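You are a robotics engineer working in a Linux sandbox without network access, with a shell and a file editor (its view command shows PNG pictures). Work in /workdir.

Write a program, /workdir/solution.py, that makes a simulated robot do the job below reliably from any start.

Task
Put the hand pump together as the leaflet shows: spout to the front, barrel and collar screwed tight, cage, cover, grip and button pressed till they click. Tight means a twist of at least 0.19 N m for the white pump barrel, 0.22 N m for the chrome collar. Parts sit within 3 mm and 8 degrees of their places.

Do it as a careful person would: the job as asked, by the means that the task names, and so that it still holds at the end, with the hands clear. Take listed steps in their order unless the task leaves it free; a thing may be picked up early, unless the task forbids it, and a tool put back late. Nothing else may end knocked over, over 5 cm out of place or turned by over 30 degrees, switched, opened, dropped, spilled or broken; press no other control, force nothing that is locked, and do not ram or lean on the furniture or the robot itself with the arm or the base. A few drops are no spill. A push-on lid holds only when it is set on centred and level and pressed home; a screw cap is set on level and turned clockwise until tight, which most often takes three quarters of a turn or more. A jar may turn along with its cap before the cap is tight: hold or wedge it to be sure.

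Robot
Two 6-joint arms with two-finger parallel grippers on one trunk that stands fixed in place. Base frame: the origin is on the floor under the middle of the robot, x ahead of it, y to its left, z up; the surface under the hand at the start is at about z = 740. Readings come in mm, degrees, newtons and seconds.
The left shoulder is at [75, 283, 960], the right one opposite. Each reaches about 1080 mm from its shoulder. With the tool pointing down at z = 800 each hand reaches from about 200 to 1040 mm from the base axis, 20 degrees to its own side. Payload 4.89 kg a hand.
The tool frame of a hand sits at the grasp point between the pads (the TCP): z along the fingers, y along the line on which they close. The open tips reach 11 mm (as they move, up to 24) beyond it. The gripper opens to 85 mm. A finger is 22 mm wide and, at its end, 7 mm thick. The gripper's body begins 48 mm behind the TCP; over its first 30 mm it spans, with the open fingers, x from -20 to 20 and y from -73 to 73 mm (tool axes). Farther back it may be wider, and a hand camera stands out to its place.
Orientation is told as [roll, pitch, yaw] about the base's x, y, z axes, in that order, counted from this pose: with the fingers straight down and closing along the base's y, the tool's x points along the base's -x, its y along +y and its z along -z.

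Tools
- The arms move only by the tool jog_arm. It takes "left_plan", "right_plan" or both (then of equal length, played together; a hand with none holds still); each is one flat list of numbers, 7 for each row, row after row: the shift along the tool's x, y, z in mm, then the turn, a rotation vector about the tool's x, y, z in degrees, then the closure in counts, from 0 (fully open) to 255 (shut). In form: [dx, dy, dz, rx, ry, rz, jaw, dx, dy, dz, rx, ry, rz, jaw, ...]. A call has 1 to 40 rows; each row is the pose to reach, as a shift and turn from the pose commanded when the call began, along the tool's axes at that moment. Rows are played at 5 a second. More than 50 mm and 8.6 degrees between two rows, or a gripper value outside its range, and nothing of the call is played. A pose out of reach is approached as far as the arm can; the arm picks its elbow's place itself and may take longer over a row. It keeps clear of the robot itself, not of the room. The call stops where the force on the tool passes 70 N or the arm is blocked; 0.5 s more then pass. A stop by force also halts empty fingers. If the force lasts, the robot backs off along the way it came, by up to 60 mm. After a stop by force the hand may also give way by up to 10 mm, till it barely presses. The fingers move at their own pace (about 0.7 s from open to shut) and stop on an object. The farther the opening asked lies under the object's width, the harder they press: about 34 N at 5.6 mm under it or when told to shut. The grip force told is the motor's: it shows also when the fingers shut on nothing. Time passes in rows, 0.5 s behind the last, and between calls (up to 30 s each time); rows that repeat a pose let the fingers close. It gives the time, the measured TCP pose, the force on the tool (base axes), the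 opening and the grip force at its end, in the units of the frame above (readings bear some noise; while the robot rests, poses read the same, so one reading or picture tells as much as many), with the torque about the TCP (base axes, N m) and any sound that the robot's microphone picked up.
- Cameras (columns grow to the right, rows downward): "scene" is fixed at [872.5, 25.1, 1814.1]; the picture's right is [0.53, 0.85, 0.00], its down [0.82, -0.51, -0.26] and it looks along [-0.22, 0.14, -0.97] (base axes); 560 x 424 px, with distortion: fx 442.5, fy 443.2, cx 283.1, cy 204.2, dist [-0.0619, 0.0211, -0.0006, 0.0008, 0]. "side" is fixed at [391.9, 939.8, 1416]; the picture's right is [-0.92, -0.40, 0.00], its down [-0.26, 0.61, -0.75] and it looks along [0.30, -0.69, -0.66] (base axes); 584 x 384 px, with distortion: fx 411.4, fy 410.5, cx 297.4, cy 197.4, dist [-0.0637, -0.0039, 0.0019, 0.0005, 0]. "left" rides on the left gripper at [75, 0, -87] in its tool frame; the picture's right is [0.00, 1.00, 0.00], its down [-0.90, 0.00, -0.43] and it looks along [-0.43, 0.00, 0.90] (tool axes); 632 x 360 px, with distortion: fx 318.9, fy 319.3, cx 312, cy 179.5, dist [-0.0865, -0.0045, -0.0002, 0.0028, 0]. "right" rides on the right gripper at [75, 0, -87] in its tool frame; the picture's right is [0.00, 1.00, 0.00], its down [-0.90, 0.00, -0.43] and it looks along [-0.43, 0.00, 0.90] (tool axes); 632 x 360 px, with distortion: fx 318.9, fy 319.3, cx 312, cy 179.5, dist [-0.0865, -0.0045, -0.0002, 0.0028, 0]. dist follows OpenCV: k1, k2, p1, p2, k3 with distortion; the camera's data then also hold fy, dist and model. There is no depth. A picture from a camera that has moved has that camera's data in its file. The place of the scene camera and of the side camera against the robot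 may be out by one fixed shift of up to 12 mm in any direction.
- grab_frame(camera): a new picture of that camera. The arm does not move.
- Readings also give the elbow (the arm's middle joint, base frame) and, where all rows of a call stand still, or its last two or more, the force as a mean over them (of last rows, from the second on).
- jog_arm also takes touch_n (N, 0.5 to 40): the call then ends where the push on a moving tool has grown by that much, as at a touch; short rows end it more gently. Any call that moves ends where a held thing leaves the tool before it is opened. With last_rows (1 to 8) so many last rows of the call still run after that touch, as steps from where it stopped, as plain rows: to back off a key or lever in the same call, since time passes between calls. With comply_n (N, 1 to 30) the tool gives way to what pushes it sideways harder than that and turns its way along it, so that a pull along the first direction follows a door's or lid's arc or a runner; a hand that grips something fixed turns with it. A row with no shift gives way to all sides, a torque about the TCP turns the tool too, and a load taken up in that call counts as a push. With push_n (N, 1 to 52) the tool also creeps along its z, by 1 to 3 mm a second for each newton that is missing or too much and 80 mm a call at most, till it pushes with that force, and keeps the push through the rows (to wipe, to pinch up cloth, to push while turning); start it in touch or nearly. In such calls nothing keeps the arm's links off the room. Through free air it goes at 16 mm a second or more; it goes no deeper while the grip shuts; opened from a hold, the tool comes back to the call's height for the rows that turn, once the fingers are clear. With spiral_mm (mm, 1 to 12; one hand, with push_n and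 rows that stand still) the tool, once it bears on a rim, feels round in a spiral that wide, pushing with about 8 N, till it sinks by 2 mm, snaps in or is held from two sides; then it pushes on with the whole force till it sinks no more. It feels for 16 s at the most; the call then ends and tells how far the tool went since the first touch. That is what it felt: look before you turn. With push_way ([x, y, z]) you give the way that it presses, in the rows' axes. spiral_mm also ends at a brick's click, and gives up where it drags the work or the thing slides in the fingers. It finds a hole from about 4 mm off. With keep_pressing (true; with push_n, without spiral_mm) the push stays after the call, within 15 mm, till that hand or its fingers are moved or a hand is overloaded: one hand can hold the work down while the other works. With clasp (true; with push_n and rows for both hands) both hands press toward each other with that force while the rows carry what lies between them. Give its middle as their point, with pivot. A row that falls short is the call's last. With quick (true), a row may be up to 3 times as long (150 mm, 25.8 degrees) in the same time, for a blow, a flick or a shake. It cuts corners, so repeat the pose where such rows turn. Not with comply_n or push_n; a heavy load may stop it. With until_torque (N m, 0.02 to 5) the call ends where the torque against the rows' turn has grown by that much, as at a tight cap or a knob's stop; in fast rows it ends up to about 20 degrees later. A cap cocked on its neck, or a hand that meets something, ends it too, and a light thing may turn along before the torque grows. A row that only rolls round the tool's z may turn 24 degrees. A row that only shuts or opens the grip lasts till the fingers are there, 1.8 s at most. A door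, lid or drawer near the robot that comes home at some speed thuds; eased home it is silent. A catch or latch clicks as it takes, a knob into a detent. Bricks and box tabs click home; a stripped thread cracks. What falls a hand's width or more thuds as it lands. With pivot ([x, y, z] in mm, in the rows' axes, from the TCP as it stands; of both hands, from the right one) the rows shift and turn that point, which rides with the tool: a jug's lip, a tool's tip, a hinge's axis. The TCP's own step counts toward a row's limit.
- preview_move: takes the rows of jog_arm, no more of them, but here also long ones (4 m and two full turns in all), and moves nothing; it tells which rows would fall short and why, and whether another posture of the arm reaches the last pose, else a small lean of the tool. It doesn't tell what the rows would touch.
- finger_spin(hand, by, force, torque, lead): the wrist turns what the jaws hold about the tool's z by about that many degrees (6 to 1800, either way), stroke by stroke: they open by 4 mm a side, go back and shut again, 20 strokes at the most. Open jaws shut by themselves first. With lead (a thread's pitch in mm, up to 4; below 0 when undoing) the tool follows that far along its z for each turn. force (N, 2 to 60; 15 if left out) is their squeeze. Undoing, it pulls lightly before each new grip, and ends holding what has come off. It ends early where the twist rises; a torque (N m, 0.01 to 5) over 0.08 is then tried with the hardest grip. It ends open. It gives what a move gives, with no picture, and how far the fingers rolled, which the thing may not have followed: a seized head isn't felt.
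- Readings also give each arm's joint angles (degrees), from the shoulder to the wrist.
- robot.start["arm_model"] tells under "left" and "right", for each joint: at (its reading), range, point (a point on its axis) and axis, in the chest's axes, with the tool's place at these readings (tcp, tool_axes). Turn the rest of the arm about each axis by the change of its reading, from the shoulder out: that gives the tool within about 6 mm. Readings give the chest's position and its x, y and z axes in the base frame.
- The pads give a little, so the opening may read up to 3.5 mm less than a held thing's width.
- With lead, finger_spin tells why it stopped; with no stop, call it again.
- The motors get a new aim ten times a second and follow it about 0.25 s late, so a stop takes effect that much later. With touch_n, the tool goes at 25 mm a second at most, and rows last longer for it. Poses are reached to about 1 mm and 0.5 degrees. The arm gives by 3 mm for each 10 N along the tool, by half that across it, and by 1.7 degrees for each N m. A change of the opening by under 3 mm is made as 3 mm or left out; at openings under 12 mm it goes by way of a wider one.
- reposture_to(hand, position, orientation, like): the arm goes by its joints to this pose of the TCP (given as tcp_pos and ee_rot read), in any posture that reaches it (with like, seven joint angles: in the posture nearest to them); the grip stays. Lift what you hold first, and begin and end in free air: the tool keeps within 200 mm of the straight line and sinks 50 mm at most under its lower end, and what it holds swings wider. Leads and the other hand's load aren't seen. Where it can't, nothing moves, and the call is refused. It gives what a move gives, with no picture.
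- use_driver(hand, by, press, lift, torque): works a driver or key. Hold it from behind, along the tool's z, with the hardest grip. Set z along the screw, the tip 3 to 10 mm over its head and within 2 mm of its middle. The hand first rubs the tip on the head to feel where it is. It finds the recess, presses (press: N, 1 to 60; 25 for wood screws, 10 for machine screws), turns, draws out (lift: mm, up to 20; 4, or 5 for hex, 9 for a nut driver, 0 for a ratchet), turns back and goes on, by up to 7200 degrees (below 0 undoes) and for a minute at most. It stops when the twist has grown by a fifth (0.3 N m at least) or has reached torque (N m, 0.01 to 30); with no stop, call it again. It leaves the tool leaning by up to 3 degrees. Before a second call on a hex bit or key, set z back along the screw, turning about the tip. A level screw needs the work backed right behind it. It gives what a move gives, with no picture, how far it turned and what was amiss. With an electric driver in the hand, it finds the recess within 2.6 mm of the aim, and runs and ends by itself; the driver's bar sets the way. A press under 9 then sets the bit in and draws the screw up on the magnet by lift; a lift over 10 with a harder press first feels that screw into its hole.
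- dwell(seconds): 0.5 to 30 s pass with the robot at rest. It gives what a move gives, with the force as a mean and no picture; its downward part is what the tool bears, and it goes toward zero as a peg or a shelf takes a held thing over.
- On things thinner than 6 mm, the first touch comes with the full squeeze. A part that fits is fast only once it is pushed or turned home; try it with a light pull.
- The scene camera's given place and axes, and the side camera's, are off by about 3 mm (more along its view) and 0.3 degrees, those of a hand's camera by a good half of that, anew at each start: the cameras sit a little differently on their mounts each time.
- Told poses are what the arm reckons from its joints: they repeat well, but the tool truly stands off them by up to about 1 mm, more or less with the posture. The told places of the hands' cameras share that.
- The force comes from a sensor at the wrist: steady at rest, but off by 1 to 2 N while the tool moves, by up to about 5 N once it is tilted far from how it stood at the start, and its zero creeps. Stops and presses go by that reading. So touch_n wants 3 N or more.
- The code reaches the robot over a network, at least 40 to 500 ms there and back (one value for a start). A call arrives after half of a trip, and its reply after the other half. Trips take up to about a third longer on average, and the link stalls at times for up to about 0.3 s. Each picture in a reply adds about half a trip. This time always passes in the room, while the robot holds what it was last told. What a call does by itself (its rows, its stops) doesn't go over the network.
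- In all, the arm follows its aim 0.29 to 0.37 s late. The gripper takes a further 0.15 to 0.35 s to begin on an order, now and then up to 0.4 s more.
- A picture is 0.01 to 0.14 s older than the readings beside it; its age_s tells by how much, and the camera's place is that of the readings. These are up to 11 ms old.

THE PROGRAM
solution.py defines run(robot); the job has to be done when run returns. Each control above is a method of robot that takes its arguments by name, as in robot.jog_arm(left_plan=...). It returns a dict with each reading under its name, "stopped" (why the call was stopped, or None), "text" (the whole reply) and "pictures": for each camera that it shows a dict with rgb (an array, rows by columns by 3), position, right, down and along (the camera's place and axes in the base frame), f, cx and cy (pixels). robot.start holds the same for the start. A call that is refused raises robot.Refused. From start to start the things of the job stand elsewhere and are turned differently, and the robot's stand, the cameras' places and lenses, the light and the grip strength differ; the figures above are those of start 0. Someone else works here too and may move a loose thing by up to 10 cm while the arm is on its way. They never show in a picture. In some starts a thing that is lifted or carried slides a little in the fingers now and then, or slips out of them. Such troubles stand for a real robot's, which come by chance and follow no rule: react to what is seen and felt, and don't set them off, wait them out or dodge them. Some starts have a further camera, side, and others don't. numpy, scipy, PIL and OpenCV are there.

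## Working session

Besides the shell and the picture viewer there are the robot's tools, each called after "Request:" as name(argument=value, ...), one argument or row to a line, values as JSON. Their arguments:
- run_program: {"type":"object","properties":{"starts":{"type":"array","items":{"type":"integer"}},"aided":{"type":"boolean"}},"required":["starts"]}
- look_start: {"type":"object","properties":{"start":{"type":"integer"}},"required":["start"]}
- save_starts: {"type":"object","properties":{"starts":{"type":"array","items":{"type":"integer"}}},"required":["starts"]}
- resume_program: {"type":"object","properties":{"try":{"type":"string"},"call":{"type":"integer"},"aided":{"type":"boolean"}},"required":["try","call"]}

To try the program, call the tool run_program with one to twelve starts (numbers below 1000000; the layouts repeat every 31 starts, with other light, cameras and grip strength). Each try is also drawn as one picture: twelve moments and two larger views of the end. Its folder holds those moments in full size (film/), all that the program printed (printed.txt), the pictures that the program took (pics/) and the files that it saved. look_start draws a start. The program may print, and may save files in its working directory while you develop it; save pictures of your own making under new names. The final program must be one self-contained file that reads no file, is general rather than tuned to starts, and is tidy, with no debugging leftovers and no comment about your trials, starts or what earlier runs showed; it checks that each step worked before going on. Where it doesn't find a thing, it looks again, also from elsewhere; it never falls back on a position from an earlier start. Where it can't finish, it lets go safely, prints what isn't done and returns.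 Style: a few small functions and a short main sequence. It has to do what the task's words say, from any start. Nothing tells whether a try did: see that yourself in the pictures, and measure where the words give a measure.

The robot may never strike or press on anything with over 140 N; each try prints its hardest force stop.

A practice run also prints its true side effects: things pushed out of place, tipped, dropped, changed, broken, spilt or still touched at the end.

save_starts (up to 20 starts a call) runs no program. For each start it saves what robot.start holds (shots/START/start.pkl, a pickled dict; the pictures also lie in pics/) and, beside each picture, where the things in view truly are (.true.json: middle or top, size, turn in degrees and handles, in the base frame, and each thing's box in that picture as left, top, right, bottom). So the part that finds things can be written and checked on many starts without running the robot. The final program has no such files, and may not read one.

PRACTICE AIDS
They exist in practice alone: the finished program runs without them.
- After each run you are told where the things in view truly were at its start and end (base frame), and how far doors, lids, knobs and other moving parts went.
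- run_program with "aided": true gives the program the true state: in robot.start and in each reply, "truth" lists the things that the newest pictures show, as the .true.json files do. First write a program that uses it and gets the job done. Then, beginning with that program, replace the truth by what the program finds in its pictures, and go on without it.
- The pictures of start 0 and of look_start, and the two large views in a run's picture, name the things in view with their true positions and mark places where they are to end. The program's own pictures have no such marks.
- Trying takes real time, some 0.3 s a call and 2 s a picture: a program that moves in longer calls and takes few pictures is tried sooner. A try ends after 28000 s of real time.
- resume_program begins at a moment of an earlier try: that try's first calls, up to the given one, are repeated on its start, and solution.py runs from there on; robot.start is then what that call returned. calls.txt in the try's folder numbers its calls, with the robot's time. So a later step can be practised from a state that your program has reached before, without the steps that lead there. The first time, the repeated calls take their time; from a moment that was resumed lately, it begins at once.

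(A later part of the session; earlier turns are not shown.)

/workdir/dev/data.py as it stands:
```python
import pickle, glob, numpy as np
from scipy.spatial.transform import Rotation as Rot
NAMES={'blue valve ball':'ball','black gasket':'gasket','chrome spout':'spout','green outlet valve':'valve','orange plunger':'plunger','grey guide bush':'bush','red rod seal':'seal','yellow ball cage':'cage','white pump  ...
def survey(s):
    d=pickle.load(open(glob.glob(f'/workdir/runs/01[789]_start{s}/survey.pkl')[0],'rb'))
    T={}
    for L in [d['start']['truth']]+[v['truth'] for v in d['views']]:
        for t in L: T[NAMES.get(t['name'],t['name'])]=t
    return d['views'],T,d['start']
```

```bash
cd /workdir; ls; ls dev; wc -l src/*; free -m
```

```text
dev
pics
runs
shots
solution.py
src
start0
att.py
base0.py
brief.sh
btn.pkl
btn_data.py
btn_ev.py
btn_ev2.py
build.py
byp.sh
cal0.pkl
crops.py
data.py
dbg_close.py
debug.py
ed.py
ends.pkl
ends_data.py
ends_ev.py
ends_ev2.py
ends_sum.py
ev_close.py
ev_gasket.py
ev_hold.py
ev_survey.py
final_039.py
final_049.py
fit0.py
flip_mock.py
flip_mock2.py
lib.py
mkrooms.py
mock.py
mocklib.py
over.py
par.sh
quick.py
rooms
show.py
spout_ev.py
spout_fit.py
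spout_fit2.py
src_028
src_031
src_032
src_037
src_038
src_039
src_049
src_051
survey_test.py
t_flip.py
t_gasket.py
t_grip.py
t_look.py
t_seal.py
t_seal2.py
t_spout.py
t_torque.py
t_twist.py
t_wedge.py
tcrops.py
truth.py
viz.py
  217 src/a_shapes.py
   85 src/b_models.py
  207 src/c_vision.py
  314 src/d_find.py
  155 src/e_room.py
  208 src/f_arm.py
  137 src/g_plan.py
  379 src/h_job.py
   37 src/z_main.py
 1739 total
               total        used        free      shared  buff/cache   available
Mem:            3984         371        3179          13         677        3613
Swap:              0           0           0
```

```bash
cd /workdir; cat dev/spout_ev.py; cat dev/lib.py; cat dev/build.py
```

```text
from lib import *
import re,resource
if sys.argv[1]=='0':
  for run in ('051_start22','051_start7','051_start18','044_start5','044_start24','043_start13','043_start103'):
    V,info,room,at=recorded(run); ns=sorted(info); room.base is None and print('no room',run)
    for m in re.finditer(r'\[(\d+) \d+s\] located spout at .*? tilt ([\d.]+) err \[(.*?)\] true tilt (\d+)',open(f'/workdir/runs/{run}/log.txt').read()):
        n,tl,tt=int(m[1]),float(m[2]),int(m[4]); i=ns.index(n); views=[V[k] for k in ns[i-2:i+1]]; at(n)
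        lifts=np.unique(room.tops[room.around(SPOUT,70)]); t0=time.time()
        G=[room.parts[SPOUT],*room.search([SPOUT],views,room.around(SPOUT,25),2).values()]
        out=[examine(SPOUT,T,views,lifts) for T in G]
        U=max(out,key=lambda o:o[0])[1]
        up=max(examine(SPOUT,rested(SPOUT,carry(U,SPOUT.shape.middle)[:2],about('z',yaw_of(U)+180*(k==1)*0)@R,0),views,lifts)[0] for k,R in enumerate([np.eye(3) if tt else about('z',180.)@about('y',186.)]))
        print(run,n,tt,[(round(s,2),round(tilt(T))) for s,T in out],'rival %.2f'%up,carry(U,SPOUT.shape.middle)-info[n]['truth']['spout']['centre'],'%.0fs'%(time.time()-t0),resource.getrusage(0).ru_maxrss>>10,flush=True)
else:
  for f in sorted(glob.glob('/workdir/runs/04[34]_*/rec.pkl')):
    run=f.split('/')[-2]; V,info,room,at=recorded(run); ns=sorted(info); out=[]
    class A: pass
    a=A(); a.room=room
    for m in re.finditer(r'\[(\d+) \d+s\] spout yaw (\S+) seat \[(.*?)\] (\S+)',open(f'/workdir/runs/{run}/log.txt').read()):
        n=int(m[1]); i=ns.index(n); views=[V[k] for k in ns[i-2:i+1]]; at(n); room.fitted=list(PARTS[:9]); room.parts.setdefault(SPOUT,room.home(SPOUT))
        look_at=lambda *a: views
        y=sight_spout([a]); out.append(f'{float(m[2])+.5:.1f}/{y+.3:.1f}/{float(m[4])+90:.0f} d{norm(carry(room.parts[SPOUT],[55,0,0])[:2]-np.array(m[3].split(),float)[:2]):.1f}')
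    print(run,*out,sep='  ',flush=True)
import sys,glob,pickle,time; sys.path[:0]=['/workdir/dev']
exec(''.join(open(f).read() for f in sorted(glob.glob('/workdir/src/[a-y]_*.py'))))
from PIL import Image
from viz import sheet
from data import survey as load_survey
np.set_printoptions(precision=2,suppress=True,linewidth=170)
def crop(view,rgb,target,half,px,items,hiding=()):
    uv=view.project(np.array([target],float))[0]; h=half/view.scale(np.array(target,float)); k=px/(2*h)
    M=np.array([[k,0,px/2-k*uv[0]],[0,k,px/2-k*uv[1]]]); im=cv2.warpAffine(rgb,M,(px,px),flags=cv2.INTER_CUBIC)
    for shape,T,col in items:
        P,_=shape.outline(into(T,view.frame[:3,3]),half/22)
        for u,v in view.project(carry(T,P))@M[:,:2].T+M[:,2]:
            if abs(u)<3000 and abs(v)<3000: cv2.circle(im,(int(u*16),int(v*16)),14,col,-1,cv2.LINE_AA,4)
    return im
def told_tool(c): return pose(c['position'],np.c_[c['right'],c['down'],c['along']])@np.linalg.inv(CAMERA)
def survey_views(s):
    V,T,st=load_survey(s); cams={'left':Camera(),'right':Camera()}
    views=[]
    for c in V:
        v=View(c,cams[c['side']],pose(c['p'],c['R']),c['w']); v.rgb=c['rgb']; v.side=c['side']; views.append(v)
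    for side in cams: cams[side].balance([v for v in views if v.side==side])
    return views,T
def yaw_of(T): return np.degrees(np.arctan2(T[1,0],T[0,0]))
def room_views(s):
    views,T=survey_views(s); r=pickle.load(open(f'/workdir/dev/rooms/room{s}.pkl','rb'))
    for v in views: v.camera.mount=r['mounts'][v.side]; v.seen[v.cover(LEAFLET,r['leaf'],4)]=UNSEEN; v.seen[v.cover(BASE,r['base'],2)]=UNSEEN
    allowed=np.all(abs(into(r['table'],level(AREA,TABLE))[...,:2])<r['half']+2,-1)
    for o,h in r['others']: allowed&=AREA[...,1]<o[1,3]-h[1]-3
    ground=lambda xy: TABLE+8*(BOARD.distance(into(r['board'],level(xy,TABLE+4)))<0)
    return views,T,allowed,ground,r
PART={p.name:p for p in PARTS}
def recorded(run):
    """views (dict by call number) and room of a logged run"""
    d=pickle.load(open(f'/workdir/runs/{run}/rec.pkl','rb')); room=Room(); cams={'left':Camera(),'right':Camera()}; views={}
    if d['snaps']:
        s=d['snaps'][min(d['snaps'])]
        room.base,room.leaflet,room.table,room.tops=s['base'],s['leaflet'],s['table'],s['tops']
        room.fixtures=[(Shape(*[Tube(*b) if isinstance(b,tuple) else Hull(b) for b in bs]),U) for bs,U in s['fixtures']]
        room.parts={PART[k]:U for k,U in s['parts'].items()}
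        for c,e in zip(cams.values(),s['arms']): c.mount,c.tint=e['mount'],e['tint']
    class Lazy(dict):
        def __missing__(self,n):
            e=info[n]; pic=dict(e['pic']); pic['rgb']=cv2.imdecode(pic['rgb'],1)
            v=View(pic,cams[e['side']],e['tool'],e['width']); v.rgb=pic['rgb']; v.info=e
            at(n); self[n]=room.hide(v); return v
    info={e['n']:e for e in d['views']}
    def at(n):
        room.parts={PART[k]:U for k,U in info[n]['parts'].items()}
        ks=[k for k in d['snaps'] if k<n]; room.fitted=[PART[k] for k in d['snaps'][max(ks)]['fitted']] if ks else []
    return Lazy(),info,room,at
import sys,glob,pickle,base64,zlib
s=''.join(open(f).read() for f in sorted(glob.glob('/workdir/src/*.py')))
for extra in sys.argv[1:]:
    if '@' in extra:   # try@call : resume state
        t,n=extra.split('@'); d=pickle.load(open(f'/workdir/runs/{t}/rec.pkl','rb'))['snaps'][int(n)]
        s+='\nRESUME=%r\n'%base64.b64encode(zlib.compress(pickle.dumps((int(n),d)))).decode()
    else: s+='\n\n'+(open(f'/workdir/dev/{extra}.py').read() if '=' not in extra else extra+'\n')
open('/workdir/solution.py','w').write(s); compile(s,'solution.py','exec'); print(len(s.split('\n')),'lines')
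```

```bash
cd /workdir; cat src/a_shapes.py src/b_models.py src/c_vision.py
```

```text
"""Puts the hand pump together: the left hand fits the parts, the right hand fetches far ones."""
import contextlib
import dataclasses
import functools
import itertools

import cv2
import numpy as np
from scipy.spatial import ConvexHull
from scipy.spatial.transform import Rotation

TABLE = 740.0
UP = np.array([0.0, 0.0, 1.0])
DOWN = np.diag([-1.0, 1.0, -1.0])


class Trouble(Exception):
    """A step did not work."""


class Lost(Exception):
    """A part is nowhere to be seen."""


# ---------------------------------------------------------------- geometry

def norm(v):
    return np.linalg.norm(v, axis=-1)


def unit(v):
    return v / np.maximum(norm(v), 1e-9)[..., None]


def turn(degrees):
    """Rotation matrices of rotation vectors."""
    degrees = np.array(degrees, float)
    return Rotation.from_rotvec(degrees.reshape(-1, 3), degrees=True).as_matrix().reshape(degrees.shape + (3,))


def about(axis, degrees):
    return turn(np.multiply.outer(degrees, np.eye(3)["xyz".index(axis)]))


def angle(a, b):
    return np.degrees(np.arctan2(norm(np.cross(a, b)), np.sum(a * b, -1)))


def pose(position, rotation=np.eye(3)):
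    """4 x 4 poses; positions and rotations may be stacks."""
    position, rotation = np.asarray(position, float), np.asarray(rotation, float)
    T = np.zeros(np.broadcast_shapes(position.shape[:-1], rotation.shape[:-2]) + (4, 4))
    T[..., :3, :3], T[..., :3, 3], T[..., 3, 3] = rotation, position, 1
    return T


def shifted(T, by):
    return pose(T[..., :3, 3] + by, T[..., :3, :3])


def backed(T, by):
    """A tool pose drawn back along the fingers."""
    return shifted(T, -by * T[..., :3, 2])


def tilt(T):
    return angle(T[..., :3, 2], UP)


def departure(T, origin):
    """The shift and turn that lead from the origin to a pose, along the outer axes."""
    return np.r_[T[:3, 3] - origin[:3, 3], Rotation.from_matrix(T[:3, :3] @ origin[:3, :3].T).as_rotvec(degrees=True)]


def carry(T, points):
    """Points given in the frame T, told in the outer frame."""
    return np.asarray(points, float) @ np.swapaxes(T[..., :3, :3], -1, -2) + (T[..., None, :3, 3] if T.ndim > 2 else T[:3, 3])


def into(T, points):
    return (points - T[:3, 3]) @ T[:3, :3]


def grid(*axes):
    return np.array(list(itertools.product(*axes)), float)


class Tube:
    """A hollow or solid cylinder along z."""

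    def __init__(self, inner, outer, low, high, x=0.0):
        self.inner, self.outer, self.low, self.high = inner, outer, low, high
        self.origin = np.array([x, 0.0, 0.0])
        self.corners = np.vstack([self.circle(outer, z, 12)[0] for z in (low, high)])

    def circle(self, radius, z, count):
        a = np.arange(count) * 2 * np.pi / count
        out = np.array([np.cos(a), np.sin(a), 0 * a]).T
        return self.origin + z * UP + radius * out, out[:, [1, 0, 2]] * [-1, 1, 1]

    def rims(self):
        return [(self.origin[0], r, z) for r in (self.inner, self.outer) if r for z in (self.low, self.high)]

    def distance(self, P):
        r = np.hypot(P[..., 0] - self.origin[0], P[..., 1])
        side = np.maximum(r - self.outer, self.inner - r) if self.inner else r - self.outer
        end = np.maximum(P[..., 2] - self.high, self.low - P[..., 2])
        return np.hypot(np.maximum(side, 0), np.maximum(end, 0)) + np.minimum(np.maximum(side, end), 0)

    def blocks(self, P, eye, slack):
        """Whether the body, less some slack, lies between the points and the eye."""
        D, P = eye - P, P - self.origin
        ends = np.sort(np.subtract.outer([self.low + slack, self.high - slack], P[:, 2]) / (D[:, 2] + 1e-9), 0)
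        first, last = np.maximum(ends[0], 0), np.minimum(ends[1], 1)
        nearest = np.clip(-np.sum(P[:, :2] * D[:, :2], 1) / (np.sum(D[:, :2] ** 2, 1) + 1e-9), first, last)
        r = [norm(P[:, :2] + t[:, None] * D[:, :2]) for t in (nearest, first, last)]
        return (first < last) & (r[0] < self.outer - slack) & (np.maximum(r[1], r[2]) > self.inner + slack * bool(self.inner))

    def outline(self, eye, step, joints):
        lines = [self.circle(r, z, int(2 * np.pi * r / step) + 4) for x, r, z in self.rims() if (x, r, z) not in joints]
        x, y = (eye - self.origin)[:2]
        if np.hypot(x, y) > self.outer:
            z = np.arange(self.low + step / 2, self.high, step)
            for a in np.arctan2(y, x) + np.array([-1, 1]) * np.arccos(self.outer / np.hypot(x, y)):
                foot = self.origin + self.outer * np.array([np.cos(a), np.sin(a), 0])
                lines.append((foot + np.outer(z, UP), np.tile(UP, (len(z), 1))))
        return lines


class Sphere:
    def __init__(self, radius):
        self.radius, self.middle = radius, UP * radius
        self.corners = self.middle + radius * unit(grid((-1, 0, 1), (-1, 0, 1), (-1, 0, 1)))

    def rims(self):
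        return []

    def distance(self, P):
        return norm(P - self.middle) - self.radius

    def blocks(self, P, eye, slack):
        D = eye - P
        t = np.clip(np.sum((self.middle - P) * D, 1) / np.sum(D * D, 1), 0, 1)
        return self.distance(P + t[:, None] * D) < -slack

    def outline(self, eye, step, joints):
        sight, sine = unit(eye - self.middle), self.radius / norm(eye - self.middle)
        u = unit(np.cross(sight, [0.3, 0.5, 0.8]))
        a = np.arange(0, 2 * np.pi, step / self.radius)
        out = np.outer(np.cos(a), u) + np.outer(np.sin(a), np.cross(sight, u))
        return [(self.middle + self.radius * (sine * sight + np.sqrt(1 - sine ** 2) * out), np.cross(sight, out))]


class Hull:
    """The convex body round some corners."""

    def __init__(self, corners):
        self.corners = np.asarray(corners, float)
        hull = ConvexHull(self.corners)
        self.planes = np.unique(hull.equations.round(6), axis=0)
        self.edges = [self.corners[np.delete(hull.simplices[i], k)] for (i, k), j in np.ndenumerate(hull.neighbors)
                      if i < j and hull.equations[i, :3] @ hull.equations[j, :3] < 0.99]

    def rims(self):
        return []

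    def distance(self, P):
        return np.max(P @ self.planes[:, :3].T + self.planes[:, 3], -1)

    def blocks(self, P, eye, slack):
        rate = (eye - P) @ self.planes[:, :3].T + 1e-9
        t = -(P @ self.planes[:, :3].T + self.planes[:, 3] + slack) / rate
        return np.where(rate < 0, t, 0).max(1).clip(0) < np.where(rate > 0, t, 1).min(1).clip(None, 1)

    def outline(self, eye, step, joints):
        lines = []
        for a, b in self.edges:
            t = np.arange(step / 2, norm(b - a), step)
            lines.append((a + np.outer(t, unit(b - a)), np.outer(0 * t + 1, unit(b - a))))
        return lines


def box(xs, ys, zs):
    return Hull(grid(xs, ys, zs))


class Shape:
    """A rigid thing made of simple bodies."""

    def __init__(self, *bodies):
        self.bodies = bodies
        self.corners = np.vstack([b.corners for b in bodies])
        self.middle = (self.corners.min(0) + self.corners.max(0)) / 2
        self.radius = norm(self.corners - self.middle).max()
        self.height = self.corners[:, 2].max()
        rims = [rim for b in bodies for rim in b.rims()]
        self.joints = {rim for rim in rims if rims.count(rim) > 1}

    def distance(self, P):
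        return np.min([b.distance(P) for b in self.bodies], 0)

    def skin(self):
        """Points spread at random over the surface, and the normals there."""
        P = np.random.default_rng(0).uniform(self.corners.min(0) - 1, self.corners.max(0) + 1, (30000, 3))
        P = P[abs(self.distance(P) - 0.4) < 0.3][:900]
        normals = unit(np.stack([self.distance(P + 0.01 * axis) - self.distance(P) for axis in np.eye(3)], 1))
        return P - self.distance(P)[:, None] * normals, normals

    def blocks(self, P, eye, slack=0.1):
        return np.any([b.blocks(P, eye, slack) for b in self.bodies], 0)

    def outline(self, eye, step):
        """Points and directions of the edges that show from the eye."""
        P, T = map(np.vstack, zip(*[line for b in self.bodies for line in b.outline(eye, step, self.joints)]))
        shows = ~self.blocks(P, eye)
        return P[shows], T[shows]


# ---------------------------------------------------------------- the things of the job

BOARD_COLOUR, WOOD, GREY, BLUE, GREEN, YELLOW, ORANGE, RED, UNSEEN = range(9)
HUES = np.array([(0, 0), (0.5, -0.33), (0.24, 0.02), (-0.1, 0.5), (-0.3, -0.4), (0.33, -0.75), (0.8, -0.55), (1.0, -0.05)])


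ANY, BLACK, MATT, WHITE, CHROME = (-3, 3), (-3, -0.55), (-0.5, 0.25), (0.0, 3), (-0.5, 3)
SPOUT_SEAT, GASKET_WALL = 55.0, 24.3


@dataclasses.dataclass(eq=False)
class Part:
    """A pump part. Its frame has the origin at its foot and z up, as it sits in the pump."""

    name: str
    colour: int
    shade: tuple  # how light it is beside the board (natural logarithm, least and most)
    shape: Shape
    width: float  # the opening of the fingers that hold it
    hold: tuple  # lowest and highest z of the stretch that they may take
    tips: float  # z of their tips while it is fitted
    seat: float  # height of its foot over the table when it is home
    proud: float  # how much higher it may stand when it is let go
    straddle: float = 0  # the opening of the fingers that push it home
    top: float = 0  # z at which they push, if that is not its very top
    twist: float = 0  # N m to which it is drawn up, if it is screwed on
    clicks: bool = False

    def __post_init__(self):
        self.coloured = Shape(self.shape.bodies[0]) if self.colour == ORANGE else self.shape
        self.thin = self.shape.height < 6
        self.top = self.top or np.ceil(self.shape.height)


BALL = Part("ball", BLUE, ANY, Shape(Sphere(7.9)), 16, (7, 9), 4.3, 61, 2.5, top=15.5)
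CAGE = Part("cage", YELLOW, ANY, Shape(Tube(10.1, 13.1, 0, 19), Tube(0, 13.1, 19, 21.3)), 26, (1, 22), 6, 60, 3, top=21.6, clicks=True)
BARREL = Part("barrel", GREY, WHITE, Shape(Tube(14.5, 20, 0, 40), Tube(14.5, 27, 40, 45), Tube(14.5, 20, 45, 90)),
              39.5, (47, 90), 62, 50, 8, straddle=26, twist=0.45)
GASKET = Part("gasket", GREY, BLACK, Shape(Tube(20.8, 27.5, 0, 4)), 7, (0, 4), 0.4, 95, 48, straddle=46)
SPOUT = Part("spout", GREY, CHROME, Shape(Tube(22, 28, 0, 28), Tube(5, 7.5, 28, 36, SPOUT_SEAT), Tube(0, 6, 0, 12, 88),
                                          Hull([(x, i * y, z) for x, y in ((23.5, 16), (96, 9)) for i in (-1, 1) for z in (12, 28)])),
             56, (0, 28), 10, 99, 3, straddle=44, top=28)
PLUNGER = Part("plunger", ORANGE, ANY, Shape(Tube(0, 13.3, 0, 10), Tube(0, 6, 10, 98)), 12, (30, 98), 72, 82, 3)
BUSH = Part("bush", GREY, MATT, Shape(Tube(6.6, 14.2, 0, 6.8), Tube(6.6, 18.5, 6.8, 15.6)), 36.7, (6.5, 16), 8.8, 133, 9, straddle=16)
SEAL = Part("seal", RED, ANY, Shape(Tube(6.5, 12.5, 0, 5)), 25, (0, 5), 0.4, 149, 6, straddle=15)
COLLAR = Part("collar", GREY, CHROME, Shape(Tube(20.5, 24, 0, 28), Tube(6.8, 24, 28, 34)),
              48, (0, 34), 14, 127, 8.5, straddle=20, twist=0.32)
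VALVE = Part("valve", GREEN, ANY, Shape(Tube(0, 4.3, 0, 7), Tube(0, 6.5, 7, 16.1), Tube(0, 5.1, 16.1, 17.6)), 13, (7, 17), 9.5, 127, 7)
COVER = Part("cover", GREY, CHROME, Shape(Tube(9, 11.9, 0, 19), Tube(0, 11.8, 19, 21.6), Tube(0, 10.5, 21.6, 23)),
             24, (0, 23), 9, 127, 7, clicks=True)
GRIP = Part("grip", GREY, BLACK, Shape(Tube(6.3, 23.3, 0, 12), Tube(0, 23.3, 12, 15), Tube(16.5, 23.3, 15, 20)),
            46.5, (0, 20), 5, 168, 9, top=14, clicks=True)
BUTTON = Part("button", GREY, MATT, Shape(Tube(0, 15.7, 0, 13.6)), 32, (0, 14), 7, 182.2, 7, clicks=True)
PARTS = (BALL, CAGE, BARREL, GASKET, SPOUT, PLUNGER, BUSH, SEAL, COLLAR, VALVE, COVER, GRIP, BUTTON)
DRUMS = (CAGE, COLLAR, COVER, GRIP, BUTTON)  # these have the same outline either way up

BLOCK = Shape(box((-42, 42), (-60, 60), (0, 20)))
NECK = Shape(Tube(0, 20, 40, 50), Tube(0, 14, 50, 60), Tube(6.2, 9, 60, 64))
NUT = Shape(Hull([(23.1 * np.cos(a), 23.1 * np.sin(a), z) for a in np.arange(6) * np.pi / 3 for z in (20, 40)]),
            box((-6, 6), (-41, -20), (26, 38)))
BASE = Shape(*BLOCK.bodies, *NUT.bodies, *NECK.bodies)

BOARD = Shape(box((-150, 150), (-125, 125), (0, 8)))
NESTS = [(Shape(Tube(inner, outer, 8, top)), np.array([x, y, 0])) for x, y, inner, outer, top in
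         ((-105, -80, 4.5, 8, 16), (-105, 80, 4.5, 8, 16), (-35, 80, 14, 17.5, 16), (100, -80, 13.5, 17.5, 20))]
NESTS += [(Shape(box(xs, (y - 2.5, y + 2.5), (8, 16))), np.zeros(3)) for xs, ys in
          (((-50, -20), (-9, 9)), ((20, 50), (-13, 2.5)), ((70, 130), (45, 85))) for y in ys]
LEAFLET = Shape(Hull([(x, y, z) for x, z in ((0, 0), (0, 4), (187, 265), (193, 261), (193, 0)) for y in (-210, 210)]))


def tip_reach(width):
    """How far the finger tips stand beyond the TCP."""
    return np.sqrt(57.5 ** 2 - (width / 2 - 5.5) ** 2) - 33.2


def fingers(width):
    """The fingers and their links in the tool frame."""
    pad = [(11, 0, 0), (11, 7.5, 0), (11, 0, 38), (11, 7.5, 38)]
    back = [(8, 7, 6), (8, 10.5, 14), (8, 7, 38), (8, 13, 38)]
    link = [(19.5, 1, 39), (19.5, 12, 39), (14, 29, 46), (14, 31, 55), (19.5, 31, 90),
            (19.5, 7 - width / 2, 90), (14, 68 - width / 2, 97)]
    return Shape(*[Hull([(i * x, side * (width / 2 + y), tip_reach(width) - behind) for x, y, behind in piece for i in (-1, 1)])
                   for piece in (pad, back, link) for side in (-1, 1)])


# ---------------------------------------------------------------- pictures

CAMERA = pose([75, 0, -87], np.array([[0, 1, 0], [-0.9027, 0, -0.4303], [-0.4303, 0, 0.9027]]).T)


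def sample(image, uv, how=cv2.INTER_LINEAR, outside=0):
    flat = np.ascontiguousarray(uv, np.float32).reshape(-1, 2)
    rows = np.resize(flat, (len(flat) // 1024 + 1, 1024, 2))
    out = cv2.remap(image, rows, None, how, borderMode=cv2.BORDER_CONSTANT, borderValue=outside)
    return out.reshape((-1,) + image.shape[2:])[:len(flat)].reshape(uv.shape[:-1] + image.shape[2:])


class Camera:
    """A hand camera: its place on the tool, and the hue in which it shows the board."""

    def __init__(self):
        self.mount, self.tint = CAMERA, np.zeros(2)

    def balance(self, views):
        hues = np.vstack([view.hue[::4, ::4][view.free[::4, ::4]] for view in views])
        self.tint = np.median(hues[hues[:, 0] - hues[:, 1] > 0.55], 0) - HUES[WOOD]
        for spread in (0.15, 0.08):
            near = hues[norm(hues - self.tint) < spread]
            self.tint = np.median(near, 0) if len(near) > 500 else self.tint
        for view in views:
            view.label()


class View:
    """A picture of a hand camera, with the pose of the tool and the fingers' opening."""

    def __init__(self, picture, camera, tool, width):
        self.camera, self.tool, self.fingers = camera, tool, fingers(width)
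        self.focal, self.centre = np.array([picture["f"], picture["fy"]]), np.array([picture["cx"], picture["cy"]])
        self.lens = picture["dist"]
        rgb = picture["rgb"].astype(np.float32)
        self.tones = np.sqrt(cv2.GaussianBlur(rgb, (0, 0), 0.7) / 255 + 0.01)
        logs = cv2.GaussianBlur(np.log(rgb + 2), (0, 0), 0.7)
        self.hue, self.light = logs[..., ::2] - logs[..., 1:2], logs[..., 1].copy()
        self.glare = logs.min(-1) > np.log(225)
        self.free = ~self.cover(self.fingers, tool, 2)
        self.label()

    @property
    def frame(self):
        return self.tool @ self.camera.mount

    def label(self):
        red, blue = np.moveaxis(self.hue - self.camera.tint.astype(np.float32), -1, 0)
        labels = np.argmin([(red - r) ** 2 + 0.36 * (blue - b) ** 2 for r, b in HUES.tolist()], 0)
        self.seen = np.select([~self.free, self.glare], [UNSEEN, GREY], labels).astype(np.uint8)

    def contrast(self):
        """How much of an edge runs through each pixel, from 0 to 1."""
        rise = sum(np.sum(np.gradient(self.tones, axis=axis) ** 2, -1) for axis in (0, 1))
        return cv2.GaussianBlur(rise / (rise + 0.02 ** 2) * self.free, (0, 0), 1)

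    def bend(self, x, y):
        k1, k2, p1, p2 = map(float, self.lens[:4])
        r2 = np.minimum(x * x + y * y, 2.5)
        s = 1 + (k1 + k2 * r2) * r2 + 2 * p1 * y + 2 * p2 * x
        return np.stack([x * s + p2 * r2, y * s + p1 * r2], -1)

    def project(self, points):
        frame = self.frame
        x, y, z = frame[:3, :3].T @ np.reshape(points, (-1, 3)).T - (frame[:3, 3] @ frame[:3, :3])[:, None]
        z = np.maximum(z, 1)
        return (self.bend(x / z, y / z) * self.focal + self.centre).reshape(np.shape(points)[:-1] + (2,))

    def cover(self, shape, T, grow):
        """The pixels that a shape takes up."""
        mask = np.zeros(self.light.shape, np.uint8)
        for body in shape.bodies:
            ends, t = carry(T, body.corners), np.linspace(0, 1, 6)[:, None, None, None]
            points = (ends[:, None] * t + ends[None] * (1 - t)).reshape(-1, 3)
            points = points[into(self.frame, points)[:, 2] > 15]
            if len(points):
                cv2.fillConvexPoly(mask, cv2.convexHull(self.project(points).round().clip(-2e3, 2e3).astype(np.int32)), 1)
        return cv2.dilate(mask, np.ones((2 * grow + 1, 2 * grow + 1))) > 0

    def colours(self, points):
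        return sample(self.seen, self.project(points), cv2.INTER_NEAREST, UNSEEN)

    def lightness(self, points):
        return sample(self.light, self.project(points), outside=5)

    def scale(self, point):
        """Millimetres to a pixel at a point."""
        return norm(point - self.frame[:3, 3]) / self.focal[0]

    def outline(self, shape, T, border, hiding=()):
        """The points of a shape's outline that show, with their pixels and the normals in the picture."""
        eye, middle = self.frame[:3, 3], carry(T, shape.middle)
        P, along = shape.outline(into(T, eye), max(2.2 * self.scale(middle), shape.radius / 25))
        P, along = carry(T, P), along @ T[:3, :3].T
        uv = self.project(P)
        shows = np.all((uv > border) & (uv < np.array(self.light.shape[::-1]) - border - 1), 1)
        for other, where in hiding:
            shows &= ~other.blocks(into(where, P), into(where, eye))
        if not self.clear(uv[shows]):
            shows &= ~self.fingers.blocks(into(self.tool, P), into(self.tool, eye), -0.5)
        P, uv = P[shows], uv[shows]
        return P, uv, unit(self.project(P + 0.1 * along[shows]) - uv)[:, ::-1] * [1, -1]

    def overlay(self, shape, T, shifts):
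        """How well the outline lies on edges after each of some shifts of the shape."""
        P, _, normal = self.outline(shape, T, 2)
        uv = self.project(P + shifts[:, None])
        rise = np.sum((sample(self.tones, uv + 0.6 * normal) - sample(self.tones, uv - 0.6 * normal)) ** 2, -1)
        return np.sum(rise / (rise + 0.03 ** 2), 1) / (len(P) + 1)

    def edges(self, shape, T, reach, hiding):
        """Looks across the shape's outline for edges: points, normals, offsets (pixels) and strengths."""
        P, uv, normal = self.outline(shape, T, reach + 2, hiding)
        steps = np.arange(-reach - 1, reach + 1.01, 0.5)
        tones = sample(self.tones, uv[:, None] + steps[:, None] * normal[:, None])
        rise = norm(tones[:, 2:] - tones[:, :-2])
        peaks = rise[:, 1:-1] * (rise[:, 1:-1] >= np.maximum(rise[:, 2:], rise[:, :-2]))
        k = np.argmax(np.sqrt(peaks) * np.exp(-0.7 * (steps[2:-2] / reach) ** 2), 1)
        before, at, after = (rise[np.arange(len(k)), k + i] for i in range(3))
        offset = steps[k + 2] + (0.25 * (after - before) / np.maximum(2 * at - before - after, 1e-6)).clip(-0.5, 0.5)
        strength = peaks[np.arange(len(k)), k] ** 2
        return P, normal, offset, strength / (strength + 0.02 ** 2)

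    def clear(self, uv):
        return not len(uv) or self.free[uv[:, 1].astype(int), uv[:, 0].astype(int)].all()

    def sensitivity(self, P, normal):
        """Pixels along the normal for each millimetre that the points shift."""
        uv = self.project(P)
        return np.stack([np.sum((self.project(P + 0.1 * axis) - uv) * normal, 1) for axis in np.eye(3)], 1) * 10


def nudge(T, step, pivot):
    """A pose after a small shift (mm) and turn (degrees) about a pivot."""
    R = turn(step[3:])
    return pose(pivot + step[:3] - R @ pivot, R) @ T


def levers(arms, J):
    return np.c_[J, np.radians(np.cross(arms, J))]


def edge_equations(view, shape, T, reach, hiding=()):
    """Weighted rows that tie a shift and turn of the shape to the edges in a view."""
    P, normal, offset, strength = view.edges(shape, T, reach, hiding)
    J = view.sensitivity(P, normal)
    weight = 0.5 * np.sqrt(strength / (1 + (2.5 * offset / reach) ** 2))
    return P, J * weight[:, None], offset * weight


def fit(shape, T, views, spread, reaches=(5, 4, 3, 2, 2), axes=np.eye(3), hiding=()):
    """Moves a shape onto the pictures' edges; spread is how far it may shift and turn along the axes."""
    prior = np.kron(np.eye(2), axes.T) / np.array(spread, float)[:, None]
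    moved = np.zeros(6)
    for reach in reaches:
        pivot, rows, wanted = carry(T, shape.middle), [prior], [-prior @ moved]
        for view in views:
            P, J, offset = edge_equations(view, shape, T, reach, hiding)
            rows.append(levers(P - pivot, J))
            wanted.append(offset)
        step = np.linalg.lstsq(np.vstack(rows), np.concatenate(wanted), rcond=None)[0]
        T, moved = nudge(T, step, pivot), moved + step
    return T


def centre_camera(shape, T, views):
    """Searches the sideways shifts of a thing and of the camera on its hand that suit views from all round."""
    span, options = np.arange(-14, 14.1, 0.7), grid(*[np.arange(-7, 7.1, 1)] * 4)
    score = 0
    for view in views:
        scores = view.overlay(shape, T, grid(span, span, [0])).reshape(len(span), -1).astype(np.float32)
        shifts = options[:, :2] - options[:, 2:] @ view.tool[:2, :2].T
        score = score + sample(cv2.GaussianBlur(scores, (0, 0), 0.7), (shifts[:, ::-1] - span[0]) / 0.7)
    thing, camera = np.c_[options[score.argmax()].reshape(2, 2), np.zeros(2)]
    views[0].camera.mount = shifted(views[0].camera.mount, camera)
    return shifted(T, thing)


def calibrate(shapes, poses, views, reaches):
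    """Fits the cameras' mounts together with the poses of things that stand on the table."""
    cameras = list(dict.fromkeys(view.camera for view in views))
    prior = np.diag(1 / np.array([2, 2, 2, 0.2, 0.2, 0.2] * len(cameras) + [20, 20, 0.1, 0.02, 0.02, 10] * len(shapes)))
    for reach in reaches:
        moved = [departure(camera.mount, CAMERA) for camera in cameras] + [np.eye(6)[2] * (T[2, 3] - TABLE) for T in poses]
        rows, wanted = [prior], [-prior @ np.concatenate(moved)]
        for view, (k, shape) in itertools.product(views, enumerate(shapes)):
            P, J, offset = edge_equations(view, shape, poses[k], reach)
            row, on_tool = np.zeros((len(P), len(moved), 6)), J @ view.tool[:3, :3]
            row[:, len(cameras) + k] = levers(P - poses[k][:3, 3], J)
            row[:, cameras.index(view.camera)] = -levers(into(view.tool, P) - view.camera.mount[:3, 3], on_tool)
            rows.append(row.reshape(-1, len(prior)))
            wanted.append(offset)
        steps = np.linalg.lstsq(np.vstack(rows), np.concatenate(wanted), rcond=None)[0].reshape(-1, 6)
        for camera, step in zip(cameras, steps):
            camera.mount = nudge(camera.mount, step, camera.mount[:3, 3])
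        poses = [nudge(T, step, T[:3, 3]) for T, step in zip(poses, steps[len(cameras):])]
    return poses


def edge_support(shape, T, views, hiding=()):
    """The share of the outline that lies on edges of the pictures."""
    found = [view.edges(shape, T, 2, hiding)[2:] for view in views]
    hits = np.concatenate([strength * np.exp(-(offset / 1.2) ** 2) for offset, strength in found] + [np.zeros(10)])
    return hits.mean()
```

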